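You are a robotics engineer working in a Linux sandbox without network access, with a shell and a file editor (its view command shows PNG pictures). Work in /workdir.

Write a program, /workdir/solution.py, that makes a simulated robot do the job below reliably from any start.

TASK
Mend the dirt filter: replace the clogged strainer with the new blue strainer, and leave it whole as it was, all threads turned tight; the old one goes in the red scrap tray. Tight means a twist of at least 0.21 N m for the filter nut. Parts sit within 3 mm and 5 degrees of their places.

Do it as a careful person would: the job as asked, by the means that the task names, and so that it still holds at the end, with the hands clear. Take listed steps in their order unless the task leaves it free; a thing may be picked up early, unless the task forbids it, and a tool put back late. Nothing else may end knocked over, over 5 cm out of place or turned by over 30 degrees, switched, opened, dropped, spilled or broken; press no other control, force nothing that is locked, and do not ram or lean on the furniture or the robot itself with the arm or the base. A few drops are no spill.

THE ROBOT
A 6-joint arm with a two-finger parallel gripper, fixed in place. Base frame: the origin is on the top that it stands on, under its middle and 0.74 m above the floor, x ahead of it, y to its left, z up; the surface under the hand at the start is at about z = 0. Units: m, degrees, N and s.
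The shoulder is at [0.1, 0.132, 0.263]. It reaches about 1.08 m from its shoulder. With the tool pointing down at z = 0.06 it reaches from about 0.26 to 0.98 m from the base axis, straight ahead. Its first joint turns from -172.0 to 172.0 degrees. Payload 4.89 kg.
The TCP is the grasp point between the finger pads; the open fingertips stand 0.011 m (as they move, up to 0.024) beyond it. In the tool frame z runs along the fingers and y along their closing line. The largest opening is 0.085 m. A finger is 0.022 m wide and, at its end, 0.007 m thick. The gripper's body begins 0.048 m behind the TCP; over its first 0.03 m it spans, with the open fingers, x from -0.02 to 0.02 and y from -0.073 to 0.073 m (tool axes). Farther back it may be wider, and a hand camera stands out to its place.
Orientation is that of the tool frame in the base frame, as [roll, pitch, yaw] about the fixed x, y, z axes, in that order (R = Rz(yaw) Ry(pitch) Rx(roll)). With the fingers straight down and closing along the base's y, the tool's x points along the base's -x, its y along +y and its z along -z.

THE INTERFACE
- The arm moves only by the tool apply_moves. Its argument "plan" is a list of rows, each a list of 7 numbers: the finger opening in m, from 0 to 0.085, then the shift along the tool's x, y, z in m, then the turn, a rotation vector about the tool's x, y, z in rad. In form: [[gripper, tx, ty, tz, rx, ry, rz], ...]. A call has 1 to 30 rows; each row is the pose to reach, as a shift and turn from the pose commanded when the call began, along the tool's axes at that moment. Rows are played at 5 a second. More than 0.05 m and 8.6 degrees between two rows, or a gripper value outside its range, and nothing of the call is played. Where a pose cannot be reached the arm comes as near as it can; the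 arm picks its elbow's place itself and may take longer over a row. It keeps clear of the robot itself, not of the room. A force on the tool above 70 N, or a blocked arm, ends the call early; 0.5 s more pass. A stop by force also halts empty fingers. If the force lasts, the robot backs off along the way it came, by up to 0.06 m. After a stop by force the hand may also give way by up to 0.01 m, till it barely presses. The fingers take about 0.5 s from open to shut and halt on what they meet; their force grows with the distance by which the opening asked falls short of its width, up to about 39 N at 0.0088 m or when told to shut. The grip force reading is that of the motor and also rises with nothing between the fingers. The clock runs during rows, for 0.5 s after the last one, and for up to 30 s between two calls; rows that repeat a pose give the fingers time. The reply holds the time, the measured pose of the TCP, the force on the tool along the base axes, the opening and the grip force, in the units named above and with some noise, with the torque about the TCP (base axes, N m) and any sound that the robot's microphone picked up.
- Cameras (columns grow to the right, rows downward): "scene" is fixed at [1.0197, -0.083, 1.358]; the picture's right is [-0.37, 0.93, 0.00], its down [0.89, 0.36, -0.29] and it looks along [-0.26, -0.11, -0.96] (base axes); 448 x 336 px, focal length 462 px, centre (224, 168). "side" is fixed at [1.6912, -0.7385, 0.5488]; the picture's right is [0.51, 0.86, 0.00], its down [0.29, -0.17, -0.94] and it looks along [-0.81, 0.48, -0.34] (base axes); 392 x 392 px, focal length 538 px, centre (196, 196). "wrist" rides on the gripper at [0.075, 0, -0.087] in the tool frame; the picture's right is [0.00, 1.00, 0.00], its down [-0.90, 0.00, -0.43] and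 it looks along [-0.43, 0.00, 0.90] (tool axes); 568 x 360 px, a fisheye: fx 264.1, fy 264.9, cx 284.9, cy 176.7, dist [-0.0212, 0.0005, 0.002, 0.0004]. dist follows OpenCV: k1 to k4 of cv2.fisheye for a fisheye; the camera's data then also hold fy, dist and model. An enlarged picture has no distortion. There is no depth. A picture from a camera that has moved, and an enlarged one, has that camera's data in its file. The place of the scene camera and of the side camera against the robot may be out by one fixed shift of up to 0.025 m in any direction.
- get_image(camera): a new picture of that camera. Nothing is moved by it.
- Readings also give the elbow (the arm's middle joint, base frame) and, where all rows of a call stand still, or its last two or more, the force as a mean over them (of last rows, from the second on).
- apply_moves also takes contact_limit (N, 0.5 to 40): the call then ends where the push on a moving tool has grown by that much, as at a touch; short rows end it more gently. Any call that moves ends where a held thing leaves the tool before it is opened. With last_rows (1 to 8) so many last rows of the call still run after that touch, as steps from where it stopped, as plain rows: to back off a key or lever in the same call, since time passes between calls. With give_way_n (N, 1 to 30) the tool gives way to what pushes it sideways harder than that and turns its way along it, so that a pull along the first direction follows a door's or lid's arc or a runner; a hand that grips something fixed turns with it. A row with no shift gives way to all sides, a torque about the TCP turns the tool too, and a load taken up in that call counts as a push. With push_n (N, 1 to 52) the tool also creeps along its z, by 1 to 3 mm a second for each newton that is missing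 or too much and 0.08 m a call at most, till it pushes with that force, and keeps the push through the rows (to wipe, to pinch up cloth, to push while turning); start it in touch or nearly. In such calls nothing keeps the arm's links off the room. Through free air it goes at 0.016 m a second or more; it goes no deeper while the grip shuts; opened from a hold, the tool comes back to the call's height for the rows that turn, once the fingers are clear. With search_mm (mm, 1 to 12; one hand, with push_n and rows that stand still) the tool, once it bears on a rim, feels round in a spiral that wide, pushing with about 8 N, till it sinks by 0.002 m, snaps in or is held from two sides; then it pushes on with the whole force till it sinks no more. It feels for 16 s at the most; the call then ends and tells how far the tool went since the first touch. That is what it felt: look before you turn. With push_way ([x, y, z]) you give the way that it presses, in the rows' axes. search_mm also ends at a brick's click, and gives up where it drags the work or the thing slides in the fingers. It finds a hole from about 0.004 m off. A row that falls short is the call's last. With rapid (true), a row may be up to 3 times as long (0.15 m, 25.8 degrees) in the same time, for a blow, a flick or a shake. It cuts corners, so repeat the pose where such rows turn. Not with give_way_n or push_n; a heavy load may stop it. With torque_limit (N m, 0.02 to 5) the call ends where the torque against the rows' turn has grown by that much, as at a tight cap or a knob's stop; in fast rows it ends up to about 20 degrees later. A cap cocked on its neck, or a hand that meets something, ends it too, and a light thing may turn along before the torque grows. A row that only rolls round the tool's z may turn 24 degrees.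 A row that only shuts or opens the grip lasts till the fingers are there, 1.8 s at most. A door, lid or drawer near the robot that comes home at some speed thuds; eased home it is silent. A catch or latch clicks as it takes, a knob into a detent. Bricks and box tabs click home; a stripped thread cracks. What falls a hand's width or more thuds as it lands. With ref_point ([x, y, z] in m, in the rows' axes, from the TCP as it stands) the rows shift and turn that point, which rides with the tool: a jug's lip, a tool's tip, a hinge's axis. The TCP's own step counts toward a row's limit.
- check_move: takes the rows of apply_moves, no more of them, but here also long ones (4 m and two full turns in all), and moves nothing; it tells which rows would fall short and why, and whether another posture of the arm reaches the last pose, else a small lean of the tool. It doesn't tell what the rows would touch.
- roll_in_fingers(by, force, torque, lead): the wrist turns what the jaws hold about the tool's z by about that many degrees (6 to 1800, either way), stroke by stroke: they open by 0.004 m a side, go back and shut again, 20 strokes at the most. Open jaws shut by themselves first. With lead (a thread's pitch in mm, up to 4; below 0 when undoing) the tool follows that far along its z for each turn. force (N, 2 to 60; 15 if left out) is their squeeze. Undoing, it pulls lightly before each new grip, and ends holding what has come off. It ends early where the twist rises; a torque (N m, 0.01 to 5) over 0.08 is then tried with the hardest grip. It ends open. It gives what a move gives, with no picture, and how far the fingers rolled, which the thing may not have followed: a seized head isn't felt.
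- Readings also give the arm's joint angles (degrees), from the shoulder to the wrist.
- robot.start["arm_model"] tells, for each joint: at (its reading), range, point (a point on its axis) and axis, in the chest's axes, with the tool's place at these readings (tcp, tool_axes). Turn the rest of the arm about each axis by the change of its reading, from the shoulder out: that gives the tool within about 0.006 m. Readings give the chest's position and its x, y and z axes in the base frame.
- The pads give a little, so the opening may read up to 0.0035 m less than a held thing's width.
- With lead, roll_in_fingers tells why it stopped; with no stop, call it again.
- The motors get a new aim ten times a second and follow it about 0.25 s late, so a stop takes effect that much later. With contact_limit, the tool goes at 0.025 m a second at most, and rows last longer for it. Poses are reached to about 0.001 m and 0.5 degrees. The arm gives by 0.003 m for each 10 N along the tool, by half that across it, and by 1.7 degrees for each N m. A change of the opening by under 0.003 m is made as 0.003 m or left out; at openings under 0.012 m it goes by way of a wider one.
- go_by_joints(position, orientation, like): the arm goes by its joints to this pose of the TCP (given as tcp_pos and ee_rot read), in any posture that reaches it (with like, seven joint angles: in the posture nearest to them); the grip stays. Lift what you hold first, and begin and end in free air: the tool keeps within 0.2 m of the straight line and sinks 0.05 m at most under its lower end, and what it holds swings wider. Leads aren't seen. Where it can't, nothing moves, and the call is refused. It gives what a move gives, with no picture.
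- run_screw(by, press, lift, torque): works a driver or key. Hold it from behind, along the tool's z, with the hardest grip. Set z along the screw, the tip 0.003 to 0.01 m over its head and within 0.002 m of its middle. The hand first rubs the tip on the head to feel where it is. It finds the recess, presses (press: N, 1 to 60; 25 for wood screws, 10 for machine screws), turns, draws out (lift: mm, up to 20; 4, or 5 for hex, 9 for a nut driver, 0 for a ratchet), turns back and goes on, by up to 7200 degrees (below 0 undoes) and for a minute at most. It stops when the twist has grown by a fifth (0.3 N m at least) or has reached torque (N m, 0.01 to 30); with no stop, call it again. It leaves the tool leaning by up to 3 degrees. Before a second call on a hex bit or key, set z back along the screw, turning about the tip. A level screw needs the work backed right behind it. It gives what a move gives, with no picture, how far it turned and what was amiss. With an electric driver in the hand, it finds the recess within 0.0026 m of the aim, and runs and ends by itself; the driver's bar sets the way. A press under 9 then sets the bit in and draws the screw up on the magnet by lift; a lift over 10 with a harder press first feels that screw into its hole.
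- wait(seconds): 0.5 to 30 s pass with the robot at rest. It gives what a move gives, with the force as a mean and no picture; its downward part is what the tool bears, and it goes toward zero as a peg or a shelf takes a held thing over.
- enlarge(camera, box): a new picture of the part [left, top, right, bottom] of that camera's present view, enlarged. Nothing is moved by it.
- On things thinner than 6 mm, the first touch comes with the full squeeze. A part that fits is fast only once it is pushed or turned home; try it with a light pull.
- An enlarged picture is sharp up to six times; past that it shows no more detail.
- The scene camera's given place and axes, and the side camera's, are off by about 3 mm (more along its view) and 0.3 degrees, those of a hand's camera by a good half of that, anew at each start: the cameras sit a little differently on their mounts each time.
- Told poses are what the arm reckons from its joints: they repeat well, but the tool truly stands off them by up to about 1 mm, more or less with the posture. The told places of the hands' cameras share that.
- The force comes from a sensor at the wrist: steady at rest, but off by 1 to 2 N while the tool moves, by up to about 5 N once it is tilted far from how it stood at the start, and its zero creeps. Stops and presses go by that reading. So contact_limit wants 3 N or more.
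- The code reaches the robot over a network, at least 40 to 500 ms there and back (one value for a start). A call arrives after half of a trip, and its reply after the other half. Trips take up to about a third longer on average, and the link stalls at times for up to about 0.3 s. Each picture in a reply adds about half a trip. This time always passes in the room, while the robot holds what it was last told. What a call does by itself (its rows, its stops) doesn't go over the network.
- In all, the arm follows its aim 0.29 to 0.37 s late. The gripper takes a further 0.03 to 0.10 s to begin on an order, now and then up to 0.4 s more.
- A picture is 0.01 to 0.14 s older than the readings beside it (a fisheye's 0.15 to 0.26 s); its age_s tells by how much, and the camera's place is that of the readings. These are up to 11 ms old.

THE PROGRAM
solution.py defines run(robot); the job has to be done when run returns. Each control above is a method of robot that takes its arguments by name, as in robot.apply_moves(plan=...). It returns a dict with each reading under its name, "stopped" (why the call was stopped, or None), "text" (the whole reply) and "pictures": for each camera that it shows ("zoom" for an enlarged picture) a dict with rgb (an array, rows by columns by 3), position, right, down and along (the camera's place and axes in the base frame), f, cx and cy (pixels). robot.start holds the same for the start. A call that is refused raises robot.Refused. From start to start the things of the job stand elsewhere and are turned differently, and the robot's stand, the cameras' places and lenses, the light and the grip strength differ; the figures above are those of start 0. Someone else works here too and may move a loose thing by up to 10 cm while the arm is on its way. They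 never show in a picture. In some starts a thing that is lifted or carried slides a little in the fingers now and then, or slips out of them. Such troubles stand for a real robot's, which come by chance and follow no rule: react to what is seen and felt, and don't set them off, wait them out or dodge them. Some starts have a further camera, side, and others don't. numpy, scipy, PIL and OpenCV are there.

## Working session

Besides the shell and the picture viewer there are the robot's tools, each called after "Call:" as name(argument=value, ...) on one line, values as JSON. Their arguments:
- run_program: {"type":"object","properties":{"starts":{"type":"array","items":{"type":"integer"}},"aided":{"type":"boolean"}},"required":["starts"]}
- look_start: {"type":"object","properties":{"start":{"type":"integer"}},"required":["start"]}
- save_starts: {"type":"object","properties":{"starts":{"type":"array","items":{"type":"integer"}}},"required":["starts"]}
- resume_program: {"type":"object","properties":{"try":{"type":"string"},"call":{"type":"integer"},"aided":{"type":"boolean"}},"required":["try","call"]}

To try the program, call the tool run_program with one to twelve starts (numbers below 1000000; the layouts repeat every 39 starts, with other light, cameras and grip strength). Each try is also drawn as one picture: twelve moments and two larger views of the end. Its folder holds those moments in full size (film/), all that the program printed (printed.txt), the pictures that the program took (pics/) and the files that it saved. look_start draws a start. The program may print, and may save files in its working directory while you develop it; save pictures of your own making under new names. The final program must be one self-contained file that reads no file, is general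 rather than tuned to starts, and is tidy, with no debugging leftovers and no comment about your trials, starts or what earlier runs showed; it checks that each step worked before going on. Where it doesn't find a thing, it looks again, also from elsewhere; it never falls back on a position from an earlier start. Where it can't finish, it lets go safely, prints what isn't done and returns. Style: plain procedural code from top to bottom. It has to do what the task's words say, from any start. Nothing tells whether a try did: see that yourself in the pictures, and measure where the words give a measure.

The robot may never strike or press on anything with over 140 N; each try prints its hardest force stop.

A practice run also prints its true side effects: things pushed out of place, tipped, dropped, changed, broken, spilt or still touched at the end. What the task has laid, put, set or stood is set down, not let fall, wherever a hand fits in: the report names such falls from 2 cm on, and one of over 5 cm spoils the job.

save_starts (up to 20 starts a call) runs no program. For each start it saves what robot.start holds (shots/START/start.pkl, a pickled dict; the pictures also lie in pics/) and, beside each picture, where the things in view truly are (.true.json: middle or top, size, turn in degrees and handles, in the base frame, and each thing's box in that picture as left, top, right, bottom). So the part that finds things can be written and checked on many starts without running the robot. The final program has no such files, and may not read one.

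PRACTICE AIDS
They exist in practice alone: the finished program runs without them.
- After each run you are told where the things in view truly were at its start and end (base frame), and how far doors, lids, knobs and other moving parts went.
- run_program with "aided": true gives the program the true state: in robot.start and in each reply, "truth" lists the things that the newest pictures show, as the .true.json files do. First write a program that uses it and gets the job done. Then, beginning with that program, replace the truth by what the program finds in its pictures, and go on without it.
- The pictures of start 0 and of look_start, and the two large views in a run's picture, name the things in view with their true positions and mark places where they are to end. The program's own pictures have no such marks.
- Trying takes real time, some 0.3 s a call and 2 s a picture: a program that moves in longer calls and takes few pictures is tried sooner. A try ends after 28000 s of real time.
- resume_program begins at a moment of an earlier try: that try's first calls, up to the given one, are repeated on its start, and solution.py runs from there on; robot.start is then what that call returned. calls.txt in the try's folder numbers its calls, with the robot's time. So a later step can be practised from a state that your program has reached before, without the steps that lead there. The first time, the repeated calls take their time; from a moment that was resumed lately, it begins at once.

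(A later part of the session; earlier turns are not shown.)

```bash
cd /workdir/dev && cat p4_find.py p4b_fallen.py
```

```text
# ---------------------------------------------------------------- finding things

def corrected(bot, cam):
    """A picture of the wrist camera, with its true mount and without its colour cast."""
    return balanced(remounted(cam, bot.mount), bot.gains)


def wide_look(bot):
    note(bot, bot.robot.wait(seconds=0.5))  # the picture is older than the readings beside it
    return corrected(bot, bot.robot.get_image(camera="wrist")["pictures"]["wrist"])


def close_look(bot, middle, half):
    """An enlarged wrist picture of what lies within half of a point."""
    note(bot, bot.robot.wait(seconds=0.5))
    lens = bot.lens
    right, down, along = (bot.axes @ camera_axes(lens)).T
    cam = dict(lens, position=bot.tcp + bot.axes @ lens["position"], right=right, down=down, along=along)
    u, v = project(cam, middle + half * np.array([[1, 0, 0], [-1, 0, 0], [0, 1, 0], [0, -1, 0], [0, 0, -0.5]]))
    rows, columns = lens["rgb"].shape[:2]
    side = int(np.clip(1.1 * max(np.ptp(u), np.ptp(v)), 60, rows - 40))
    left = int(np.clip((u.min() + u.max() - side) / 2, 0, columns - side))
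    top = int(np.clip((v.min() + v.max() - side) / 2, 0, rows - side))
    reply = bot.robot.enlarge(camera="wrist", box=[left, top, left + side, top + side])
    return corrected(bot, reply["pictures"]["zoom"])


def see_part(bot, name, foot, spread=0.008, rises=(0.0,), on_stud=False):
    """Look closely for an upright part with its foot near foot; gives its foot, or None."""
    part = PARTS[name]
    top = foot + part.height * UP
    fit = measure_ring(part, close_look(bot, top, part.rim + spread + 0.004), top, spread, rises, on_stud)
    return fit.top - part.height * UP if fit and fit.quality > 0.73 else None


def read_scene(cam):
    """Rough places of the mat, the filter, the scrap tray and the blue strainer, where they show."""
    cell = 0.004
    seen = {}
    rgb, places = top_view(balanced(cam, white_gains(cam)), np.zeros(3), 1.15, cell)
    mats = blobs(mat_in(rgb))
    if not mats:
        return seen
    mat = hull(mats[0])
    seen["mat"] = places[mat].mean(axis=0)
    off_mat = depth_inside(~mat, cell)
    near_mat = off_mat < 0.3

    def at_height(mask, z):
        sight = places[mask].mean(axis=0) - cam["position"]
        return cam["position"] + sight * (1 - z / cam["position"][2])

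    brass = coloured(rgb, "yellow") & (depth_inside(mat, cell) > 0.02)
    if brass.sum() * cell ** 2 > 0.0003:
        seen["filter"] = at_height(brass, 0.07)
    reds = blobs(coloured(rgb, "red") & near_mat)
    if reds and reds[0].sum() * cell ** 2 > 0.004:
        seen["scrap tray"] = at_height(hull(reds[0]), 0.015)
    white = cv2.blur(coloured(rgb, "white").astype(np.float32), (21, 21))
    bluish = coloured(rgb, "blue") & near_mat & (off_mat > 0.012)
    blues = [blob for blob in blobs(cv2.dilate(bluish.astype(np.uint8), None))
             if 0.001 < blob.sum() * cell ** 2 < 0.003 and white[blob].mean() > 0.25]
    if blues:
        best = max(blues, key=lambda blob: blob.sum() * white[blob].mean())
        seen["blue strainer"] = at_height(best, 0.045)
    return seen


def hint(bot, thing):
    """Where the scene camera has seen a thing, or sees it now; None if it does not."""
    if thing not in bot.hints:
        bot.hints = {**read_scene(bot.robot.get_image(camera="scene")["pictures"]["scene"]), **bot.hints}
    return bot.hints[thing] + bot.scene_shift if thing in bot.hints else None


def viewpoints(first, middle, radius):
    """Places to look from: the likeliest one, if there is one, then a ring round middle."""
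    ring = [middle[:2] + radius * heading(inward_yaw(middle) + k * np.pi / 3) for k in range(6)]
    return ([] if first is None else [first]) + ring


def look_down_from(bot, place):
    fly(bot, place)
    return wide_look(bot)


def spot_upright(bot, name, cam, around):
    """Look closer at what may be an upright part in a wide picture; gives its foot, or None."""
    part = PARTS[name]
    for top in ring_candidates(part, cam, around + part.height * UP, 0.22, 4):
        foot = see_part(bot, name, top - part.height * UP, 0.012, (0.0, 0.008))
        if foot is not None and abs(foot[2] - around[2]) < 0.016:
            return foot
    return None


def find_filter(bot):
    """Find the nut on the filter, first in the scene picture and then from above."""
    bot.hints = read_scene(bot.robot.start["pictures"]["scene"])
    middle = bot.hints.get("mat", bot.tcp)
    for place in viewpoints(bot.hints.get("filter", middle), middle, 0.2):
        foot = spot_upright(bot, "nut", look_down_from(bot, place), point(place, PARTS["nut"].seat))
        if foot is not None:
            break
    else:
        raise Unfinished("the filter was not found")
    bot.stud = foot[:2]
    bot.yaw = inward_yaw(foot)
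    if "filter" in bot.hints and distance(foot, bot.hints["filter"]) < 0.05:
        bot.scene_shift = point(foot - bot.hints["filter"], 0.0)


def calibrate(bot):
    """See the nut from several sides, and solve for the stud's place and the camera's true mount."""
    nut = PARTS["nut"]
    top_z = nut.seat + nut.height
    glare = 1.006  # the bright nut looks that much larger against the dark bowl
    views = []
    for z, roll in ((0.27, None), (0.175, None), (0.175, -110.0), (0.175, 70.0), (0.175, STROKE_END)):
        if roll is None:
            travel(bot, point(bot.stud, z), pointing_down(bot.yaw), gap=0.07)
        else:
            roll_to(bot, roll)
        top = point(bot.stud, top_z)
        cam = close_look(bot, top, nut.rim + 0.012)
        fit = measure_ring(nut, cam, top, 0.01, (0.0, 0.004, -0.004))
        if fit:
            views.append((cam, glare * camera_axes(cam).T @ (fit.top - cam["position"])))
    if len(views) < 4:
        raise Mishap("the nut was not seen well enough")

    def misses(q):
        out = [q[:3] / 0.002, q[3:6] / 0.0035, [(q[8] - top_z) / 0.0005]]
        for cam, seen in views:
            cam = remounted(cam, q[:6])
            miss = camera_axes(cam).T @ (q[6:] - cam["position"]) - seen
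            range_ = np.linalg.norm(seen)
            along = miss @ seen / range_
            out += [(miss - along * seen / range_) / 0.00015, [along / (0.03 * range_ ** 2)]]
        return np.concatenate(out)

    result = least_squares(misses, [0, 0, 0, 0, 0, 0, *bot.stud, top_z], x_scale=0.001, loss="soft_l1")
    if np.abs(result.fun[7:]).max() > 6:
        raise Mishap("the views of the nut do not agree")
    bot.mount += result.x[:6]
    bot.stud = result.x[6:8]
    for name in ("nut", "seal collar", "bowl", "ring magnet", "clogged strainer"):
        bot.places[name] = point(bot.stud, PARTS[name].seat)


def survey(bot):
    """Take pictures of the bench, against which a part that goes astray will show, and outline the mat."""
    inward, left = heading(bot.yaw), heading(bot.yaw - np.pi / 2)
    places = [bot.stud + offset for offset in (0.2 * -inward, 0.15 * left, 0.12 * inward)]
    bot.survey = [(place, look_down_from(bot, place)) for place in places]
    views, cells = zip(*(top_view(cam, point(bot.stud, 0.0), 0.55, 0.005) for _, cam in bot.survey))
    mats = blobs(np.any([mat_in(rgb) for rgb in views], axis=0))
    if not mats:
        raise Unfinished("the mat was not found")
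    bot.mat = cv2.convexHull(np.float32(cells[0][mats[0], :2]))


def free_spot(bot, within=0.82):
    """A place on the mat near the filter, with room round it, and if possible within that range of the arm."""
    cell = 0.003
    away = -heading(bot.yaw)
    left = heading(bot.yaw - np.pi / 2)
    for offset in (0.05 * away, 0.1 * left, 0.18 * away):
        travel(bot, within_reach(bot, bot.stud + offset, 0.3), pointing_down(bot.yaw), gap=0.085)
        rgb, places = top_view(wide_look(bot), point(bot.stud, 0.0), 0.45, cell)
        room = depth_inside(mat_in(rgb), cell)
        for place in bot.places.values():
            room = np.minimum(room, np.linalg.norm(places[..., :2] - place[:2], axis=2) - 0.02)
        offsets = places[..., :2] - bot.stud
        from_filter = np.linalg.norm(offsets, axis=2)
        radius = np.linalg.norm(places[..., :2] - bot.column, axis=2)
        usable = (from_filter > 0.16) & (radius > 0.3) & (radius < 0.82)
        # The forearm passes on the right of the hand, so the left is the roomier side.
        cost = from_filter - 0.85 * offsets @ left + 8 * (0.075 - room).clip(0) + 4 * (radius - within).clip(0)
        cost[~usable | (room < 0.055)] = np.inf
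        if np.isfinite(cost.min()):
            return places[np.unravel_index(cost.argmin(), cost.shape)]
    raise Unfinished("there is no free place on the mat")


def see_scrap_tray(cam, around):
    """A point well inside the scrap tray, if a wrist picture shows the tray; else None."""
    cell = 0.002
    rgb, places = top_view(cam, point(around, 0.02), 0.3, cell)
    reds = blobs(coloured(rgb, "red"))
    if not reds or reds[0].sum() * cell ** 2 < 0.005:
        return None
    room = depth_inside(hull(reds[0]), cell)
    if room.max() < 0.04:
        return None
    return point(places[room > room.max() - 0.01].mean(axis=0), 0.004)


def find_scrap_tray(bot):
    """Look for the scrap tray from above, first where the scene camera has it."""
    first = hint(bot, "scrap tray")
    for place in viewpoints(first, bot.hints.get("mat", bot.stud), 0.3):
        seen = see_scrap_tray(look_down_from(bot, place), place)
        if seen is not None:
            return seen
    raise Unfinished("the scrap tray was not found")


def see_on_stud(bot, name, rises=(0.0,)):
    """The foot of a part on the stud, or None. One that fits the stud closely shows if the filter has shifted."""
    part = PARTS[name]
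    foot = see_part(bot, name, point(bot.stud, part.seat), 0.008, rises, on_stud=name != "nut")
    if foot is not None and part.hole < 0.005 and foot[2] < part.seat + 0.0025 and distance(foot, bot.stud) > 0.0013:
        bot.stud = foot[:2]
    return foot


def is_seated(bot, name):
    """Whether a part sits in its place on the stud, as seen from above it."""
    part = PARTS[name]
    travel(bot, point(bot.stud, 0.175), pointing_down(yaw_of(bot.aim_axes)), gap=part.width + 0.02)
    foot = see_on_stud(bot, name)
    return foot is not None and distance(foot, bot.stud) < 0.002 and abs(foot[2] - part.seat) < 0.0025


def grip_axes(bot, name, foot):
    """Tool axes for gripping an upright part: straight down, or leaning where the arm would meet its stand."""
    target = foot + (PARTS[name].hold - 0.01) * UP
    if can_reach(bot, target, pointing_down(bot.yaw)):
        return pointing_down(bot.yaw)
    travel(bot, point(bot.stud, TRAVEL_Z), pointing_down(bot.yaw))
    for lean in np.radians([0, 12, 24, 36, 45]):
        for turn in np.radians([60, 30, 0, 90, -30]):
            axes = pointing_down(inward_yaw(foot) + turn, lean)
            if can_reach(bot, target, axes):
                return axes
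    raise Unfinished(f"the {name} is out of reach")


def is_on_stud(bot, place):
    return distance(place, bot.stud) < 0.01


def nearest_other(bot, name, place):
    """How far a place is from the nearest of the other parts."""
    return min(distance(place, other_place) for other, other_place in bot.places.items() if other != name)


def is_crowded(bot, name, place):
    """Whether the filter or another part is too near a place for the usual grip."""
    return not is_on_stud(bot, place) and (distance(place, bot.stud) < NEAR_FILTER
                                           or nearest_other(bot, name, place) < 0.06)


def see_in_place(bot, name):
    """The foot of a part, if it stands upright and free at its last known place; else None."""
    part = PARTS[name]
    foot = bot.places[name]
    if is_on_stud(bot, foot):
        travel(bot, point(bot.stud, 0.175), pointing_down(bot.yaw), gap=part.width + 0.024)
        return see_on_stud(bot, name, np.arange(0, part.meets - part.seat + 0.004, 0.006))
    if is_crowded(bot, name, foot):
        return None
    look_z = max(0.105, foot[2] + part.height + 0.05)
    travel(bot, point(foot, look_z), grip_axes(bot, name, foot), gap=part.width + 0.024)
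    foot = see_part(bot, name, foot, 0.012, (0.0, 0.005))
    return foot if foot is not None and -0.004 < foot[2] < 0.008 else None  # a nut on its head seems sunk


def see_body(bot, name, around, least):
    """Look from three sides at what may be a part in any pose; gives its middle and axis, or None."""
    part = PARTS[name]
    cams = []
    for side in (0.0, 0.15, -0.15):
        fly(bot, around[:2] + side * heading(inward_yaw(around) + np.pi / 2))
        cams.append(close_look(bot, around, 0.06))
        body = fit_body(part, cams, around)
        if body.quality < least + (0.0 if part.height > 0.04 else 0.12) + (0.0 if side else 0.08):
            return None
    lowest = body.middle[2] + farthest(part, body.axis, -UP)[2]
    if distance(body.middle, bot.stud) < 0.06:  # the filter head itself can pass for a part
        return body if lowest > part.seat - 0.008 or abs(lowest) < 0.004 or body.quality > 0.8 else None
    return body if -0.012 < lowest < 0.02 and nearest_other(bot, name, body.middle) > 0.018 else None


def standing(part, foot):
    return SimpleNamespace(middle=foot + part.height / 2 * UP, axis=UP)


def likely_places(bot, name):
    """Where a part may have got to: what is new since the survey, one picture after another, and the stud."""
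    part = PARTS[name]
    others = np.array([standing(PARTS[other], foot).middle for other, foot in bot.places.items() if other != name])
    doubtful = []
    for place, before in sorted(bot.survey, key=lambda view: distance(view[0], bot.places[name])):
        cam = look_down_from(bot, place)
        eye = cam["position"]
        for patch in new_patches(part, cam, before)[:5]:
            if np.linalg.norm(np.cross(others - eye, unit(patch - eye)), axis=1).min() > 0.04:
                yield patch
            else:  # another part stands in that line of sight
                doubtful.append(patch)
    yield standing(part, point(bot.stud, part.seat)).middle
    yield from doubtful


def search_fallen(bot, name):
    """Look at the likely places for a part in any pose; gives its middle and axis, or None."""
    for least in (0.6, 0.48):  # it may still be rolling the first time, or lie half hidden
        examined = []
        for around in likely_places(bot, name):
            if all(np.linalg.norm(around - other) > 0.02 for other in examined):
                examined.append(around)
                body = see_body(bot, name, around, least)
                if body:
                    return body
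    return None


def search_upright(bot, name, places):
    """Look from over each of the places for a part that stands; gives its middle and axis, or None."""
    for place in places:
        foot = spot_upright(bot, name, look_down_from(bot, place), point(place, 0.0))
        if foot is not None:
            return standing(PARTS[name], foot)
    return None


def search(bot, name):
    """Look for a part near where it should be, then for where it may have fallen, then all round."""
    last = bot.places.get(name)
    places = viewpoints(hint(bot, name) if last is None else last, bot.stud, 0.27)
    body = search_upright(bot, name, places[:1])
    if not body and last is not None:
        body = search_fallen(bot, name)
    body = body or search_upright(bot, name, places[1:])
    if not body:
        raise Unfinished(f"the {name} was not found")
    return body


def check_grasp(bot):
    """Measure how the held part lies in the hand, and tell whether that is squarely enough."""
    part = PARTS[bot.held]
    top = bot.tcp + bot.axes @ bot.grasp.top
    fit = measure_ring(part, close_look(bot, top, part.rim + 0.012), top, 0.008,
                       (0.0, -0.004, -0.008, -0.012, 0.004), may_lean=bot.axes[2, 2] < -0.87)
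    if fit is None:
        return False
    top, axis = bot.axes.T @ (fit.top - bot.tcp), bot.axes.T @ fit.axis
    lean = np.degrees(np.linalg.norm(axis - bot.grasp.axis))
    bot.grasp = SimpleNamespace(top=top, axis=axis if lean > 1.5 else bot.grasp.axis)
    sunk = -top @ axis - (part.hold - part.height)
    aside = np.linalg.norm(np.cross(top, axis))
    return lean < 3 and aside < 0.003 and sunk < 0.25 * part.height


# ---------------------------------------------------------------- fallen parts

def in_the_clear(bot, points, place):
    """The share of the points that a survey picture shows against the mat, or against ground like that at place."""
    clear = np.zeros(len(points), bool)
    for _, cam in bot.survey:
        pixels = np.float32(project(cam, np.vstack([point(place, 0.0), points])[None]))
        rgb = cv2.remap(cam["rgb"], *pixels, cv2.INTER_LINEAR)
        ground, behind = rgb[0, 0].astype(float), rgb[0, 1:]
        clear |= coloured(rgb, "mat")[0, 1:] | (np.abs(behind - ground).max(axis=1) < 0.2 * ground.max() - 8)
    return clear.mean()


def has_room(bot, name, place):
    """Whether the hand can lean every way at a place."""
    ring = np.array([point(place[:2] + 0.08 * heading(k * np.pi / 12), 0.0) for k in range(24)])
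    return (distance(place, bot.stud) > 0.15 and nearest_other(bot, name, place) > 0.08
            and 0.35 < distance(place, bot.column) < 0.75 and in_the_clear(bot, ring, place) > 0.9)


def hand_points(target, axes, gap):
    """Points all over the fingers, their links, the gripper's body and the camera."""
    boxes = [((-0.011, gap / 2, -0.02), (0.011, gap / 2 + 0.008, 0.022)),
             ((-0.02, gap / 2, -0.08), (0.02, 0.065, -0.025)),
             ((-0.04, 0, -0.16), (0.04, 0.04, -0.05)),
             ((0.05, 0, -0.11), (0.1, 0.03, -0.07))]
    grid = np.mgrid[0:1:5j, 0:1:5j, 0:1:5j].reshape(3, -1).T
    half = np.vstack([low + grid * np.subtract(high, low) for low, high in boxes])
    return target + np.vstack([half, half * [1, -1, 1]]) @ axes.T


def wrist_points(target, axes):
    """The middles of the wrist's joints; the forearm comes from the robot on the hand's right."""
    right = point(heading(inward_yaw(target) + np.pi / 2), 0.0)
    return target + np.cumsum([-0.242 * axes[:, 2], 0.1 * unit(np.cross(axes[:, 2], right)), 0.127 * right], axis=0)


def awkwardness(bot, name, target, axes, gap):
    """A cost for a pose of the hand at a part: it grows where the hand would meet something or leans badly."""
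    posts = [(bot.stud, 0.034, PARTS["bowl"].seat), (bot.stud, 0.004, STUD_TOP)] + [
        (place, PARTS[other].width / 2, place[2] + PARTS[other].height)
        for other, place in bot.places.items() if other != name]
    joints = wrist_points(target, axes)
    depth = max(
        margin + np.minimum(radius - np.linalg.norm(points[:, :2] - place[:2], axis=1), top - points[:, 2]).max()
        for points, margin in ((hand_points(target, axes, gap), 0.006), (joints, 0.07))
        for place, radius, top in posts)
    x, y, z = joints[-1]  # the forearm may meet the leaflet, which leans back from the mat's edge
    overhang = 0.08 - cv2.pointPolygonTest(bot.mat, (x, y), True) - 0.55 * z
    wrist = -axes[:2, 2]  # it leans best outward and to the left, away from the forearm
    lean, amiss = np.linalg.norm(wrist), 1 - unit(wrist) @ heading(inward_yaw(target) - 0.75 * np.pi)
    turn = 1 - np.cos(yaw_of(axes) - yaw_of(bot.aim_axes))
    return (300 * max(depth, 0) + 30 * max(overhang, 0) + 0.1 * lean * (1 + amiss)
            + 10 * max(lean - 0.55, 0) * max(amiss - 0.3, 0) + 0.1 * turn)


def unsteadiness(part, axis, lean):
    """A cost for setting a part down at a lean of the hand, with its axis given in the tool's frame.

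    Upright is best, then on its side, then on its head; in between it would topple.
    """
    tilt = np.degrees(np.arccos(np.clip((pointing_down(0.0, lean) @ axis)[2], -1, 1)))
    tilt = min(tilt, 180 - tilt) if part.reversible else tilt
    return np.interp(tilt, [0, 20, 35, 70, 80, 100, 110, 160, 170], [0, 0.2, 4, 4, 1, 1, 4, 4, 2])


def next_grip_cost(bot, name, spot, axis):
    """A cost for leaving a part on its side: to stand it up, the wrist has to lean over its top."""
    yaw = np.arctan2(axis[1], axis[0])
    grips = [pointing_down(top + turn, lean) for top in ([yaw, yaw + np.pi] if PARTS[name].reversible else [yaw])
             for turn, lean in ((0.0, LEANS[0]), (np.pi, LEANS[-1]))]
    cost = min(awkwardness(bot, name, point(spot, 0.025), axes, bot.gap + 0.03) for axes in grips)
    return min(cost, 0.9) * (1 - axis[2] ** 2)


def cheapest(bot, options):
    """The cheapest of the options for a pose that the arm can reach."""
    for option in sorted(options, key=lambda option: option.cost)[:25]:
        if can_reach(bot, option.target, option.axes):
            return option
    raise Unfinished("a fallen part is out of reach")


def is_flat(body):
    return abs(body.axis[2]) > 0.75


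def grip_body(bot, name, body, roomy):
    """Grip a part in any pose, across its round side or else by its ends, so that it can be turned upright."""
    part = PARTS[name]
    middle = point(body.middle, max(body.middle[2], -farthest(part, body.axis, -UP)[2]))
    fly(bot, middle)
    options = []
    for turn in np.radians(np.arange(0, 360, 30 if is_flat(body) else 90)):
        for lean in LEANS:
            axes = pointing_down(np.arctan2(body.axis[1], body.axis[0]) + turn, lean)
            axis = axes.T @ body.axis
            width = part.height if abs(axis[1]) > 0.7 else part.width
            gap = min(1.3 * width + 0.013, 0.085)
            target = middle - 0.013 * axes[:, 2]
            cost = (awkwardness(bot, name, target, axes, gap) + min(unsteadiness(part, axis, end) for end in LEANS)
                    + sum(3 for failed in bot.failed_grips if np.abs(failed - axes).max() < 0.4))
            if not roomy:
                points = hand_points(target, axes, gap)
                cost += sum(weight * (1 - in_the_clear(bot, points[points[:, 2] < target[2] + z], middle))
                            for z, weight in ((0.01, 8), (0.1, 4)))
            options.append(SimpleNamespace(cost=cost, target=target, axes=axes, width=width, gap=gap))
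    grip = cheapest(bot, options)
    bot.failed_grips.append(grip.axes)
    travel(bot, point(grip.target, TRAVEL_Z + 0.02), grip.axes, grip.gap)
    if move(bot, grip.target, step=0.005, contact=5):
        if bot.tcp[2] > grip.target[2] + 0.013:
            raise Mishap(f"the hand met something on its way down to the {name}")
        move(bot, bot.aim + 0.002 * UP)  # the fingertips come off the bench
    close_on(bot, name, grip.width)
    bot.failed_grips.clear()
    top = middle + part.height / 2 * body.axis
    bot.grasp = SimpleNamespace(top=bot.axes.T @ (top - bot.tcp), axis=bot.axes.T @ body.axis)


def turn_over_spot(bot, name, spot):
    """Take the held part to just over a spot, turned as near to upright as it can be set down."""
    part = PARTS[name]
    middle = bot.grasp.top - part.height / 2 * bot.grasp.axis
    if move(bot, bot.aim + 0.04 * UP, step=0.005, contact=15):
        raise Mishap(f"the {name} is caught")
    if distance(bot.tcp, spot) > 0.03:
        if distance(bot.tcp, bot.hints.get("mat", bot.stud)) > 0.35:
            fly(bot, spot)
        travel(bot, point(spot, 0.1), pointing_down(inward_yaw(spot)))
    options = []
    for turn in np.radians(np.arange(-120, 121, 30)):
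        for lean in LEANS:
            axes = pointing_down(inward_yaw(spot) + turn, lean)
            axis = axes @ bot.grasp.axis
            target = spot - axes @ middle + max(-farthest(part, axis, -UP)[2], 0.016) * UP
            cost = (awkwardness(bot, name, target, axes, bot.gap + 0.022) + unsteadiness(part, bot.grasp.axis, lean)
                    + next_grip_cost(bot, name, spot, axis))
            options.append(SimpleNamespace(cost=cost, target=target, axes=axes))
    pose = cheapest(bot, options)
    face(bot, yaw_of(pose.axes))
    move(bot, pose.target + 0.03 * UP, pose.axes, step=0.015)


def set_right(bot, name, body, roomy, spot):
    """Take a part from where it lies, which may be roomy or not, and set it on a spot, turned towards upright."""
    grip_body(bot, name, body, roomy)
    try:
        turn_over_spot(bot, name, spot)
    finally:
        if bot.held:
            middle = bot.grasp.top - PARTS[name].height / 2 * bot.grasp.axis
            move(bot, point(bot.aim, 0.0), step=0.004, contact=5)
            let_go(bot)
            bot.places[name] = point(bot.tcp + bot.axes @ middle, 0.0)
    rise(bot, TRAVEL_Z)


def locate(bot, name):
    """The foot of a part, measured from close above it. One that has moved is sought, and stood up if need be."""
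    part = PARTS[name]
    spot = None
    for attempt in range(12):
        last = bot.places.get(name)
        foot = None if last is None else see_in_place(bot, name)
        if foot is not None:
            bot.places[name] = foot
            return foot
        body = search(bot, name)
        bot.places[name] = point(body.middle, 0.0)
        crowded = is_crowded(bot, name, body.middle)
        if is_flat(body):
            if not crowded and (last is None or distance(body.middle, last) > 0.008):
                continue
            on_its_head = not (crowded or part.reversible or is_on_stud(bot, body.middle))
            body.axis = -UP if on_its_head else UP  # from close above it was not upright
        roomy = has_room(bot, name, body.middle) or (spot is not None and distance(body.middle, spot) < 0.02)
        if roomy and not crowded and attempt % 3 < 2:  # every third time it goes to another spot
            spot = point(body.middle, 0.0)
        else:
            spot = free_spot(bot, 0.66)  # farther out the wrist cannot lean
        set_right(bot, name, body, roomy, spot)
    raise Unfinished(f"the {name} could not be stood up")
```

```bash
cd /workdir/dev && cat p5_job.py
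```

```text
# ---------------------------------------------------------------- handling parts

def pick_up(bot, name, foot):
    """Come down on a part that stands under the hand, on the stud or elsewhere, and grip it."""
    part = PARTS[name]
    move(bot, foot + max(part.height + 0.03, part.hold + 0.012) * UP)
    try:
        if move(bot, foot + part.hold * UP, step=0.005, contact=6):
            raise Mishap(f"the fingers met something on their way down to the {name}")
        close_on(bot, name)
    except Mishap:
        rise(bot, TRAVEL_Z)
        if not is_on_stud(bot, foot) and distance(locate(bot, name), foot) < 0.003:  # it needs another grip
            bot.failed_grips.append(bot.aim_axes)
            set_right(bot, name, standing(part, foot), False, free_spot(bot))
        raise


def carry(bot, foot):
    """Lift the held part clear of the stud and take it over a place, still at that height."""
    yaw = yaw_of(bot.aim_axes)
    top_of_way = STUD_TOP + 0.012
    if held_foot(bot)[2] < top_of_way - 0.002:
        move(bot, bot.aim + (top_of_way - held_foot(bot)[2]) * UP, step=0.025)
    elif held_foot(bot)[2] > top_of_way + 0.05:
        move(bot, within_reach(bot, foot, bot.tcp[2]), step=0.03)
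    move(bot, *pose_for(bot, point(foot, top_of_way), yaw), step=0.03)


def set_down(bot, foot):
    """Lower the held part till it stands, and let go of it."""
    yaw = yaw_of(bot.aim_axes)
    check_grasp(bot)
    move(bot, *pose_for(bot, foot + 0.01 * UP, yaw), step=0.03)
    if not move(bot, *pose_for(bot, foot - 0.008 * UP, yaw), step=0.004, contact=4):
        raise Mishap(f"the {bot.held} found nothing to stand on")
    let_go(bot)


def put_aside(bot, name):
    """Stand the held part on its place on the mat, and see that it stands there."""
    carry(bot, bot.spots[name])
    set_down(bot, bot.spots[name])
    locate(bot, name)


def is_scrapped(bot, name):
    """Whether a part stands well inside the scrap tray, as seen from above it."""
    foot = locate(bot, name)
    rise(bot, TRAVEL_Z + 0.02)
    tray = see_scrap_tray(wide_look(bot), foot)
    return tray is not None and distance(foot, tray) < 0.04


def put_in_scrap(bot, name):
    """Stand the held part in the scrap tray, and see that it is there."""
    for _ in range(4):
        carry(bot, within_reach(bot, bot.scrap, 0.2))
        seen = see_scrap_tray(wide_look(bot), bot.tcp)
        bot.scrap = find_scrap_tray(bot) if seen is None else seen
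        if seen is not None and distance(seen, bot.tcp) < 0.05:
            break
    else:
        raise Mishap("the hand did not get over the scrap tray")
    set_down(bot, within_reach(bot, seen, seen[2]))
    if not is_scrapped(bot, name):
        raise Mishap(f"the {name} is not in the scrap tray")


def present_to_stud(bot, name, roll=None):
    """Bring the held part squarely over the stud, to just above where its close fit begins."""
    part = PARTS[name]
    carry(bot, bot.stud)
    if roll is not None:
        roll_to(bot, roll)
    yaw = yaw_of(bot.aim_axes)
    if not check_grasp(bot):
        carry(bot, bot.spots[name])
        set_down(bot, bot.spots[name])
        raise Mishap(f"the {name} did not lie squarely in the fingers")
    if move(bot, *pose_for(bot, point(bot.stud, part.meets + 0.004), yaw), step=0.005, contact=6):
        raise Mishap(f"the {name} met something on its way down")
    return yaw


def put_on_stud(bot, name):
    """Slide the held part down the stud to its seat, let go, and see that it sits there."""
    part = PARTS[name]
    yaw = present_to_stud(bot, name)
    for _ in range(5):
        move(bot, *pose_for(bot, point(bot.stud, part.seat - 0.006), yaw), step=0.004, contact=6)
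        if held_foot(bot)[2] < part.seat + 0.002:
            break
        # It has caught on an edge: circle a little under a light press.
        circle = [point(0.0007 * heading(k * np.pi / 4), -0.0015) for k in range(9)] + [-0.0015 * UP]
        play(bot, [[bot.gap, *bot.aim_axes.T @ shift, 0, 0, 0] for shift in circle])
    else:
        raise Mishap(f"the {name} does not come home")
    let_go(bot)
    if not is_seated(bot, name):
        raise Mishap(f"the {name} does not sit in its place")


def back_off(bot):
    """After a mishap, go straight up into free air."""
    try:
        rise(bot, TRAVEL_Z + 0.02)
    except (Mishap, bot.robot.Refused) as mishap:
        print(mishap)


def retry(bot, step, *args):
    """Do a step, starting it anew after each mishap."""
    for _ in range(8):
        try:
            return step(bot, *args)
        except Mishap as mishap:
            print(f"{mishap}; trying again")
            back_off(bot)
    raise Unfinished("a step kept failing")


def transfer(bot, name, deliver):
    """Find a part and pick it up, unless the hand has it already, and deliver it."""
    if bot.held != name:
        foot = locate(bot, name)
        if deliver is put_aside and has_room(bot, name, foot):
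            return  # it has slipped, and can wait where it stands
        if deliver is not put_aside and not is_on_stud(bot, foot):
            bot.spots[name] = foot  # it can be put back there
        if name == "nut" and is_on_stud(bot, foot):
            undo_nut(bot)  # it has slipped onto the stud, and may have caught the thread
        else:
            pick_up(bot, name, foot)
    deliver(bot, name)


# ---------------------------------------------------------------- the nut

def reach_round_nut(bot, roll, z):
    """With the fingers open round the nut, roll the hand to roll and centre it on the stud."""
    if abs(roll - bot.roll) > 2:
        roll_to(bot, roll)
    if distance(bot.aim, bot.stud) > 0.0004 or abs(bot.aim[2] - z) > 0.0007 or bot.aim_axes[2, 2] > -0.99997:
        move(bot, point(bot.stud, z), pointing_down(yaw_of(bot.aim_axes)), step=0.01)


def stroke(bot, degrees, press, gap, pivot=(0, 0, 0), pace=23.5, **limits):
    """Turn the nut with the jaws at gap, following its lead and pressing (m, down) on top of it."""
    lead = PITCH * degrees / 360
    rows = roll_rows(gap, degrees, shift=(0, 0, lead + press), pivot=pivot, pace=pace)
    return play(bot, [[gap, 0, 0, 0, 0, 0, 0]] * (gap != bot.gap) + rows + [rows[-1]] * 2, **limits)


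def release_nut(bot, press):
    """Take the press off the nut and open the fingers round it."""
    bot.held = None
    play(bot, [[gap, 0, 0, -press, 0, 0, 0] for gap in (bot.gap, PARTS["nut"].width + 0.012)])


def undo_nut(bot):
    """Unscrew the nut stroke by stroke, pulling lightly, and end holding it."""
    nut = PARTS["nut"]
    pull = 0.002
    z = bot.places["nut"][2] + nut.hold
    travel(bot, point(bot.stud, z + 0.025), pointing_down(yaw_of(bot.aim_axes)), gap=nut.width + 0.014)
    if move(bot, point(bot.stud, z), step=0.005, contact=6):
        raise Mishap("the fingers met something on their way down to the nut")
    for count in range(14):
        reach_round_nut(bot, STROKE_END, z)
        before = bot.tcp[2]
        squeeze = 0.012 if count == 0 and bot.on_thread else nut.squeeze  # a tight nut takes the hardest grip
        if stroke(bot, -STROKE_END - bot.roll, -pull, nut.width - squeeze):
            release_nut(bot, 0.0)
            raise Mishap("a stroke on the nut was stopped")
        if bot.reply["finger_gap"] < nut.width - 0.003:
            raise Mishap("the nut is not between the fingers")
        risen = bot.tcp[2] - before
        if risen > PITCH * 2 * STROKE_END / 360 + pull / 2:
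            if not move(bot, bot.aim + 0.008 * UP, step=0.003, contact=5):
                break
            release_nut(bot, 0.0)
        else:
            release_nut(bot, -pull)
        z += min(risen, PITCH)
        bot.places["nut"] = point(bot.stud, z - nut.hold)
    else:
        raise Unfinished("the nut does not come off")
    bot.on_thread = False
    close_on(bot, "nut")
    move(bot, bot.aim + 0.012 * UP)
    face(bot, bot.yaw)


def take_nut_off(bot):
    if bot.on_thread:
        if bot.places["nut"][2] == PARTS["nut"].seat and not is_seated(bot, "nut"):  # the filter has been moved
            find_filter(bot)
            calibrate(bot)
        undo_nut(bot)
    transfer(bot, "nut", put_aside)


def start_nut(bot, name):
    """Set the held nut on the stud and turn it till a light pull shows that the thread has taken."""
    yaw = present_to_stud(bot, name, -STROKE_END)
    touched = move(bot, *pose_for(bot, point(bot.stud, STUD_TOP - 0.007), yaw), step=0.003, contact=4)
    if not touched or held_foot(bot)[2] < STUD_TOP - 0.005:
        raise Mishap("the nut did not meet the stud")
    pivot = point(bot.grasp.top, 0.0)
    if stroke(bot, STROKE_END - bot.roll, 0.0015, bot.gap, pivot, torque_limit=0.15):
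        stroke(bot, -STROKE_END - bot.roll, 0.0, bot.gap, pivot)
        raise Mishap("the nut binds on the first turn")
    before = bot.tcp[2]
    play(bot, [[bot.gap, 0, 0, -0.004 * share, 0, 0, 0] for share in (0.5, 1, 1)])
    if bot.tcp[2] - before > 0.0015:
        raise Mishap("the thread did not take")
    bot.places[name] = point(bot.stud, held_foot(bot)[2])
    release_nut(bot, -0.0025)
    bot.on_thread = True


def tighten_nut(bot):
    """Run the nut down in long strokes, then turn it tight in small steps."""
    nut = PARTS["nut"]
    press = 0.001
    z = bot.places["nut"][2] + nut.hold
    for _ in range(14):
        reach_round_nut(bot, -STROKE_END, z)
        before = bot.tcp[2]
        near_home = z - nut.hold - nut.seat < 0.002
        snug = stroke(bot, 240 if near_home else STROKE_END - bot.roll, press, nut.width - nut.squeeze,
                      pace=9 if near_home else 23.5, torque_limit=0.12)
        z += bot.tcp[2] - before
        bot.places["nut"] = point(bot.stud, z - nut.hold)
        snug = snug or bot.reply["torque"][2] > 0.14
        release_nut(bot, 0.0 if snug else press)
        if snug and turn_tight(bot, z):
            return
    raise Unfinished("the nut does not come tight")


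def turn_tight(bot, z):
    """Turn the nut by small steps in the hardest grip; tell whether it has come tight."""
    reach_round_nut(bot, min(bot.roll, 70.0), z)
    zero = bot.reply["torque"][2]
    set_jaws(bot, 0.0)
    degrees, readings, greatest = 3.0, [0.0], 0.0
    for _ in range(30):
        play(bot, roll_rows(0.0, degrees, shift=(0, 0, PITCH * degrees / 360)))
        readings.append(bot.reply["torque"][2] - zero)
        felt = np.mean(readings[-2:])  # a single reading jitters
        greatest = max(greatest, felt)
        riding_over = felt < greatest - 0.15  # the twist falls off as the pads pass a rib of the knurl
        if greatest > (TIGHT if riding_over else FULL_TWIST):
            break
    release_nut(bot, 0.0)
    return greatest > TIGHT


def put_nut_on(bot):
    if not bot.on_thread:
        transfer(bot, "nut", start_nut)
    tighten_nut(bot)
    rise(bot, 0.175)
    for roll in (bot.roll, -110.0, 70.0):  # glare may hide it from one side
        roll_to(bot, roll)
        if is_seated(bot, "nut"):
            return
    raise Unfinished("the nut is tight but was not seen in its place")


# ---------------------------------------------------------------- the job

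def begin(robot):
    """The record of what is known of the robot and the parts."""
    bot = SimpleNamespace(robot=robot, gap=0.085, held=None, grasp=None, mount=np.zeros(6), stud=None, yaw=None,
                          on_thread=True, hints={}, scene_shift=np.zeros(3), places={}, spots={}, scrap=None,
                          survey=[], mat=None, failed_grips=[])
    note(bot, robot.start)
    bot.aim, bot.aim_axes = bot.tcp, bot.axes
    bot.column = np.add(robot.start["chest position"], robot.start["arm_model"]["point"][0])[:2]
    cam = robot.start["pictures"]["wrist"]
    bot.lens = dict(cam, position=bot.axes.T @ (cam["position"] - bot.tcp),
                    **{way: bot.axes.T @ cam[way] for way in ("right", "down", "along")})
    bot.gains = white_gains(cam)
    return bot


def give_up(bot):
    """Stand a held part somewhere safe and lift the hand clear."""
    try:
        if bot.held:
            spot = bot.spots[bot.held]
            carry(bot, spot)
            set_down(bot, spot)
    except (Mishap, bot.robot.Refused) as mishap:
        print(mishap)
    back_off(bot)


def run(robot):
    bot = begin(robot)
    doing = "finding the filter"
    try:
        retry(bot, find_filter)
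        retry(bot, calibrate)
        retry(bot, survey)

        doing = "taking off the nut"
        bot.spots["nut"] = retry(bot, free_spot)
        retry(bot, take_nut_off)
        for name in ("seal collar", "bowl", "ring magnet"):
            doing = f"taking off the {name}"
            bot.spots[name] = retry(bot, free_spot)
            retry(bot, transfer, name, put_aside)

        doing = "scrapping the clogged strainer"
        bot.scrap = bot.spots["clogged strainer"] = retry(bot, find_scrap_tray)
        retry(bot, transfer, "clogged strainer", put_in_scrap)

        for name in ("blue strainer", "ring magnet", "bowl", "seal collar"):
            doing = f"putting on the {name}"
            retry(bot, transfer, name, put_on_stud)
        doing = "putting on the nut"
        retry(bot, put_nut_on)

        doing = "checking the scrap tray"
        if not retry(bot, is_scrapped, "clogged strainer"):
            retry(bot, transfer, "clogged strainer", put_in_scrap)
        fly(bot, bot.stud)
        print("Done: the blue strainer is in, the nut is tight and the clogged strainer is in the scrap tray.")
    except (Unfinished, Mishap, robot.Refused) as trouble:
        print(f"Not done: {doing}, and all that comes after it ({trouble}).")
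        give_up(bot)
```

```bash
cd /workdir/dev && cat t38.py; echo -----; cat t38a.py; echo -----; cat x_leaf.py; ls /tmp/layouts.pkl; diff -r bak7 . -x '*.py[co]' | grep -v '^Only' | head -120
```

```text
# offline: regrips and leaflet penetration on real layouts
import sys,pickle,numpy as np
from collections import Counter
src=open(sys.argv[1]).read()
for a in sys.argv[2:]: o,n=a.split('=>'); assert o in src,o; src=src.replace(o,n)
import re; WITHIN=float(re.search(r'free_spot\(bot, (0\.\d+)',src).group(1)); G={}; exec(src,G); globals().update(G)
Ls=pickle.load(open('/tmp/layouts.pkl','rb'))
def _move(bot,target,axes=None,gap=None,**k):
    bot.tcp=bot.aim=np.array(target)
    if axes is not None: bot.axes=bot.aim_axes=axes
    if gap is not None: bot.gap=gap
    return False
def _close(bot,name,width): bot.gap=width-0.006; bot.held=name
def _reach(bot,t,ax): return all(.2<np.linalg.norm(wrist_points(p,ax)[-1]-point(bot.column,.263))<.81 for p in (t,point(t,.19)))
G.update(move=_move,travel=_move,face=lambda *a:None,can_reach=_reach,close_on=_close,fly=lambda bot,p:_move(bot,point(p,0.36),pointing_down(inward_yaw(p))))
def pen(L,t,ax,gap):
    c=point(L['leaf']['centre'],0); a=np.radians(L['leaf']['yaw']); M=np.column_stack([point(heading(a),0),point(heading(a-np.pi/2),0),UP]); best=-1
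    for P,r in ((hand_points(t,ax,gap),0.),(wrist_points(t,ax),.055)):
        x,y,z=((P-c)@M).T; ok=(abs(x)<.21+.7*r)&(z-r<.265)&(y>-.12)
        if ok.any(): best=max(best,np.minimum(.0965-.555*z+1.14*r-y,(.265+r-z)*2.5)[ok].max())
    return best
_ch=G['cheapest']; H=[]; K=[]
def ch(bot,o):
    r=_ch(bot,o); H.append(pen(L,r.target,r.axes,.06)); K.append((round(float(r.cost),2),round(np.degrees(yaw_of(r.axes)-inward_yaw(r.target)+np.pi)%360-180),round(np.degrees(np.arcsin(r.axes[2,0]))))); return r
G['cheapest']=ch
_fs=free_spot; FS={}
def free_spot(bot):
    k=np.round(list(bot.places.values()),3).tobytes()
    if k not in FS: FS[k]=_fs(bot,WITHIN)
    return FS[k]
C=Counter(); PP=[]
for key,L in sorted(Ls.items()):
    rng=np.random.default_rng(key)
    bot=SimpleNamespace(column=L['column'],stud=L['stud'],yaw=inward_yaw(L['stud']),hints={},gap=0.085)
    it_=iter(L['cams']); G['look_down_from']=lambda *a:next(it_); G['wide_look']=lambda b:L['cams'][3]
    bot.survey=survey(bot) or bot.survey
    for it in range(18):
        rng=np.random.default_rng(key*100+it)
        name=list(PARTS)[it%6]; part=PARTS[name]; bot.failed_grips=[]
        bot.places={n:(L['spots'][k] if k<it%6 else point(bot.stud,PARTS[n].seat)) for k,n in enumerate(list(PARTS)[:4]) if n!=name}
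        c=np.array(L['leaf']['centre'][:2]); a=np.radians(L['leaf']['yaw'])
        while True:
            spot=point(bot.stud+rng.uniform(.08,.33)*heading(rng.uniform(0,7)),0)
            if (spot[:2]-c)@heading(a-np.pi/2)>.0965+.03 and .3<distance(spot,bot.column)<.85: break
        p0=spot; axis=unit(point(heading(rng.uniform(0,7)),rng.normal()*0.05)); H.clear(); step=0
        try:
          for step in range(1,13):
            body=SimpleNamespace(middle=spot+0.012*UP,axis=axis); bot.places[name]=spot
            roomy=step>1 or has_room(bot,name,spot)
            if not roomy or step%3==0: spot=free_spot(bot)
            grip_body(bot,name,body,roomy); turn_over_spot(bot,name,spot)
            ax=bot.axes@bot.grasp.axis
            if ax[2]>0.9 or (part.reversible and ax[2]<-.9): break
            axis=unit(point(ax,rng.normal()*0.02)) if abs(ax[2])<.75 else unit(np.array([.05,.02,-1]))
        except Unfinished as e: step=99
        if step>5: print(key,it,name,step,'r',round(distance(spot,bot.column),2),'out/left',np.round([(spot[:2]-bot.stud)@-heading(bot.yaw),(spot[:2]-bot.stud)@heading(bot.yaw-np.pi/2)],2),'edge',round(cv2.pointPolygonTest(bot.mat,tuple(spot[:2]),True),2),'other',round(nearest_other(bot,name,spot),3),roomy,K[-4:])
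        C[step]+=1; PP.append((max(H,default=-1),H[0] if H else -1,max(H[1:],default=-1),(p0[:2]-c)@heading(a-np.pi/2)-.0965))
PP=np.array(PP); print(sys.argv[1:],len(PP),sorted(C.items()))
for k,t in enumerate(('any','first grip','later')): print(' ',t,[int((PP[:,k]>d).sum()) for d in (0,.02,.05)])
print(np.round(PP[PP[:,0]>.04],3).tolist())
-----
"""layouts from logged runs -> /tmp/layouts.pkl"""
import sys,glob,re,pickle,cv2,numpy as np
sys.path.insert(0,'/workdir/dev'); import solution_040 as S
out={}
for f in sorted(glob.glob('/workdir/runs/0[23]*/log.txt'),reverse=True):
    s=int(re.search(r'start(\d+)',f).group(1))
    if s%39 in out: continue
    try: rec=pickle.load(open(f.replace('log.txt','replies.pkl'),'rb'))
    except Exception: continue
    txt=open(f).read()
    if '< calibrate' not in txt or txt.count('< free_spot')<4: continue
    un=lambda c:dict(c,rgb=cv2.imdecode(c['rgb'],1))
    g=S.white_gains(un(rec[0][1]['pictures']['wrist']))
    after=txt[txt.index('< calibrate'):]; num=np.array(re.findall(r'-?\d+\.\d*',after.split('\n')[0]),float)
    ns=[int(n) for n in re.findall(r"#(\d+) get_image \{'camera': 'wrist'",after)[:4]]
    cams=[S.balanced(S.remounted(un(rec[n][1]['pictures']['wrist']),num[:6]/1000),g) for n in ns]
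    T={t['name']:t for _,r in rec[::-1] for t in r.get('truth',[])}
    spots=[np.array(re.findall(r'-?\d+\.\d*',l),float) for l in txt.split('\n') if l.startswith('< free_spot')][:4]
    st=rec[0][1]
    out[s%39]=dict(s=s,stud=num[6:8],cams=cams,leaf=T['dirt filter leaflet'],spots=spots,column=np.add(st['chest position'],st['arm_model']['point'][0])[:2])
pickle.dump(out,open('/tmp/layouts.pkl','wb')); print(sorted(out))
-----
_pa = put_aside; _ps = put_in_scrap; _once = {}
def _topple(bot, name):
    rng = np.random.default_rng(int(abs(bot.stud[0]) * 1e4) + len(name))
    pick = int(abs(bot.stud[1]) * 1e3) % 2
    if name in _once or name not in (('nut', 'bowl', 'clogged strainer'), ('seal collar', 'ring magnet', 'clogged strainer'))[pick]:
        return
    _once[name] = 1
    T = {t['name']: t for _, r in _REC for t in r.get('truth', [])}
    lf, tray = T['dirt filter leaflet'], T['scrap']['top']
    c, a = np.array(lf['centre'][:2]), np.radians(lf['yaw'])
    for _ in range(2000):
        p = c + rng.uniform(-0.24, 0.0) * heading(a) + (0.0965 + rng.uniform(0.07, 0.16)) * heading(a - np.pi / 2)
        if distance(p, bot.stud) > 0.15 and distance(p, tray) > 0.13:
            break
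    else:
        return
    carry(bot, p)
    move(bot, bot.aim, pointing_down(bot.yaw + rng.uniform(0.3, 1.4), np.radians(55)))
    move(bot, point(p, 0.03), step=0.005, contact=5)
    bot.held = None; set_jaws(bot, 0.08); bot.places[name] = point(bot.stud, PARTS[name].seat)
    raise Mishap(f'test: {name} toppled near the leaflet')
def put_aside(bot, name):
    _topple(bot, name); return _pa(bot, name)
def put_in_scrap(bot, name):
    _topple(bot, name); return _ps(bot, name)
/tmp/layouts.pkl
diff -r -x '*.py[co]' bak7/p2_vision.py ./p2_vision.py
70a71,76
> def mat_in(rgb):
>     """Where a top view shows the mat, without its grid lines and without dark things that look bluish."""
>     mask = coloured(rgb, "mat").astype(np.uint8)
>     return cv2.medianBlur(mask * (rgb[..., 2] > 0.5 * cv2.mean(rgb, mask)[2]), 5)
> 
> 
diff -r -x '*.py[co]' bak7/p4_find.py ./p4_find.py
41c41
<     mats = blobs(cv2.medianBlur(coloured(rgb, "mat").astype(np.uint8), 5))
---
>     mats = blobs(mat_in(rgb))
152c152
<     """Take pictures of the bench as it is, against which a part that goes astray will show."""
---
>     """Take pictures of the bench, against which a part that goes astray will show, and outline the mat."""
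155c155,160
<     return [(place, look_down_from(bot, place)) for place in places]
---
>     bot.survey = [(place, look_down_from(bot, place)) for place in places]
>     views, cells = zip(*(top_view(cam, point(bot.stud, 0.0), 0.55, 0.005) for _, cam in bot.survey))
>     mats = blobs(np.any([mat_in(rgb) for rgb in views], axis=0))
>     if not mats:
>         raise Unfinished("the mat was not found")
>     bot.mat = cv2.convexHull(np.float32(cells[0][mats[0], :2]))
158,159c163,164
< def free_spot(bot):
<     """A place on the mat near the filter, with room round it."""
---
> def free_spot(bot, within=0.82):
>     """A place on the mat near the filter, with room round it, and if possible within that range of the arm."""
166c171
<         room = depth_inside(cv2.medianBlur(coloured(rgb, "mat").astype(np.uint8), 5), cell)
---
>         room = depth_inside(mat_in(rgb), cell)
174c179
<         cost = from_filter - 0.85 * offsets @ left + 8 * np.maximum(0.075 - room, 0)
---
>         cost = from_filter - 0.85 * offsets @ left + 8 * (0.075 - room).clip(0) + 4 * (radius - within).clip(0)
diff -r -x '*.py[co]' bak7/p4b_fallen.py ./p4b_fallen.py
42a43
>     joints = wrist_points(target, axes)
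45c46
<         for points, margin in ((hand_points(target, axes, gap), 0.006), (wrist_points(target, axes), 0.07))
---
>         for points, margin in ((hand_points(target, axes, gap), 0.006), (joints, 0.07))
46a48,49
>     x, y, z = joints[-1]  # the forearm may meet the leaflet, which leans back from the mat's edge
>     overhang = 0.08 - cv2.pointPolygonTest(bot.mat, (x, y), True) - 0.55 * z
50,51c53,54
<     return (300 * max(depth, 0) + 0.1 * lean * (1 + amiss) + 10 * max(lean - 0.55, 0) * max(amiss - 0.3, 0)
<             + 0.1 * turn)
---
>     return (300 * max(depth, 0) + 30 * max(overhang, 0) + 0.1 * lean * (1 + amiss)
>             + 10 * max(lean - 0.55, 0) * max(amiss - 0.3, 0) + 0.1 * turn)
142,144c145,146
< def set_right(bot, name, body, roomy):
<     """Turn a part towards upright: where it is, if that place is roomy, and else on a free spot."""
<     spot = point(body.middle, 0.0) if roomy else free_spot(bot)
---
> def set_right(bot, name, body, roomy, spot):
>     """Take a part from where it lies, which may be roomy or not, and set it on a spot, turned towards upright."""
159a162
>     spot = None
174,175c177,182
<         stays = attempt % 3 < 2 and has_room(bot, name, body.middle)  # every third time it goes to another spot
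<         set_right(bot, name, body, stays)
---
>         roomy = has_room(bot, name, body.middle) or (spot is not None and distance(body.middle, spot) < 0.02)
>         if roomy and not crowded and attempt % 3 < 2:  # every third time it goes to another spot
>             spot = point(body.middle, 0.0)
>         else:
>             spot = free_spot(bot, 0.66)  # farther out the wrist cannot lean
>         set_right(bot, name, body, roomy, spot)
diff -r -x '*.py[co]' bak7/p5_job.py ./p5_job.py
15c15
<             set_right(bot, name, standing(part, foot), False)
---
>             set_right(bot, name, standing(part, foot), False, free_spot(bot))
279c279
<                           survey=[], failed_grips=[])
---
>                           survey=[], mat=None, failed_grips=[])
308c308
<         bot.survey = retry(bot, survey)
---
>         retry(bot, survey)
```

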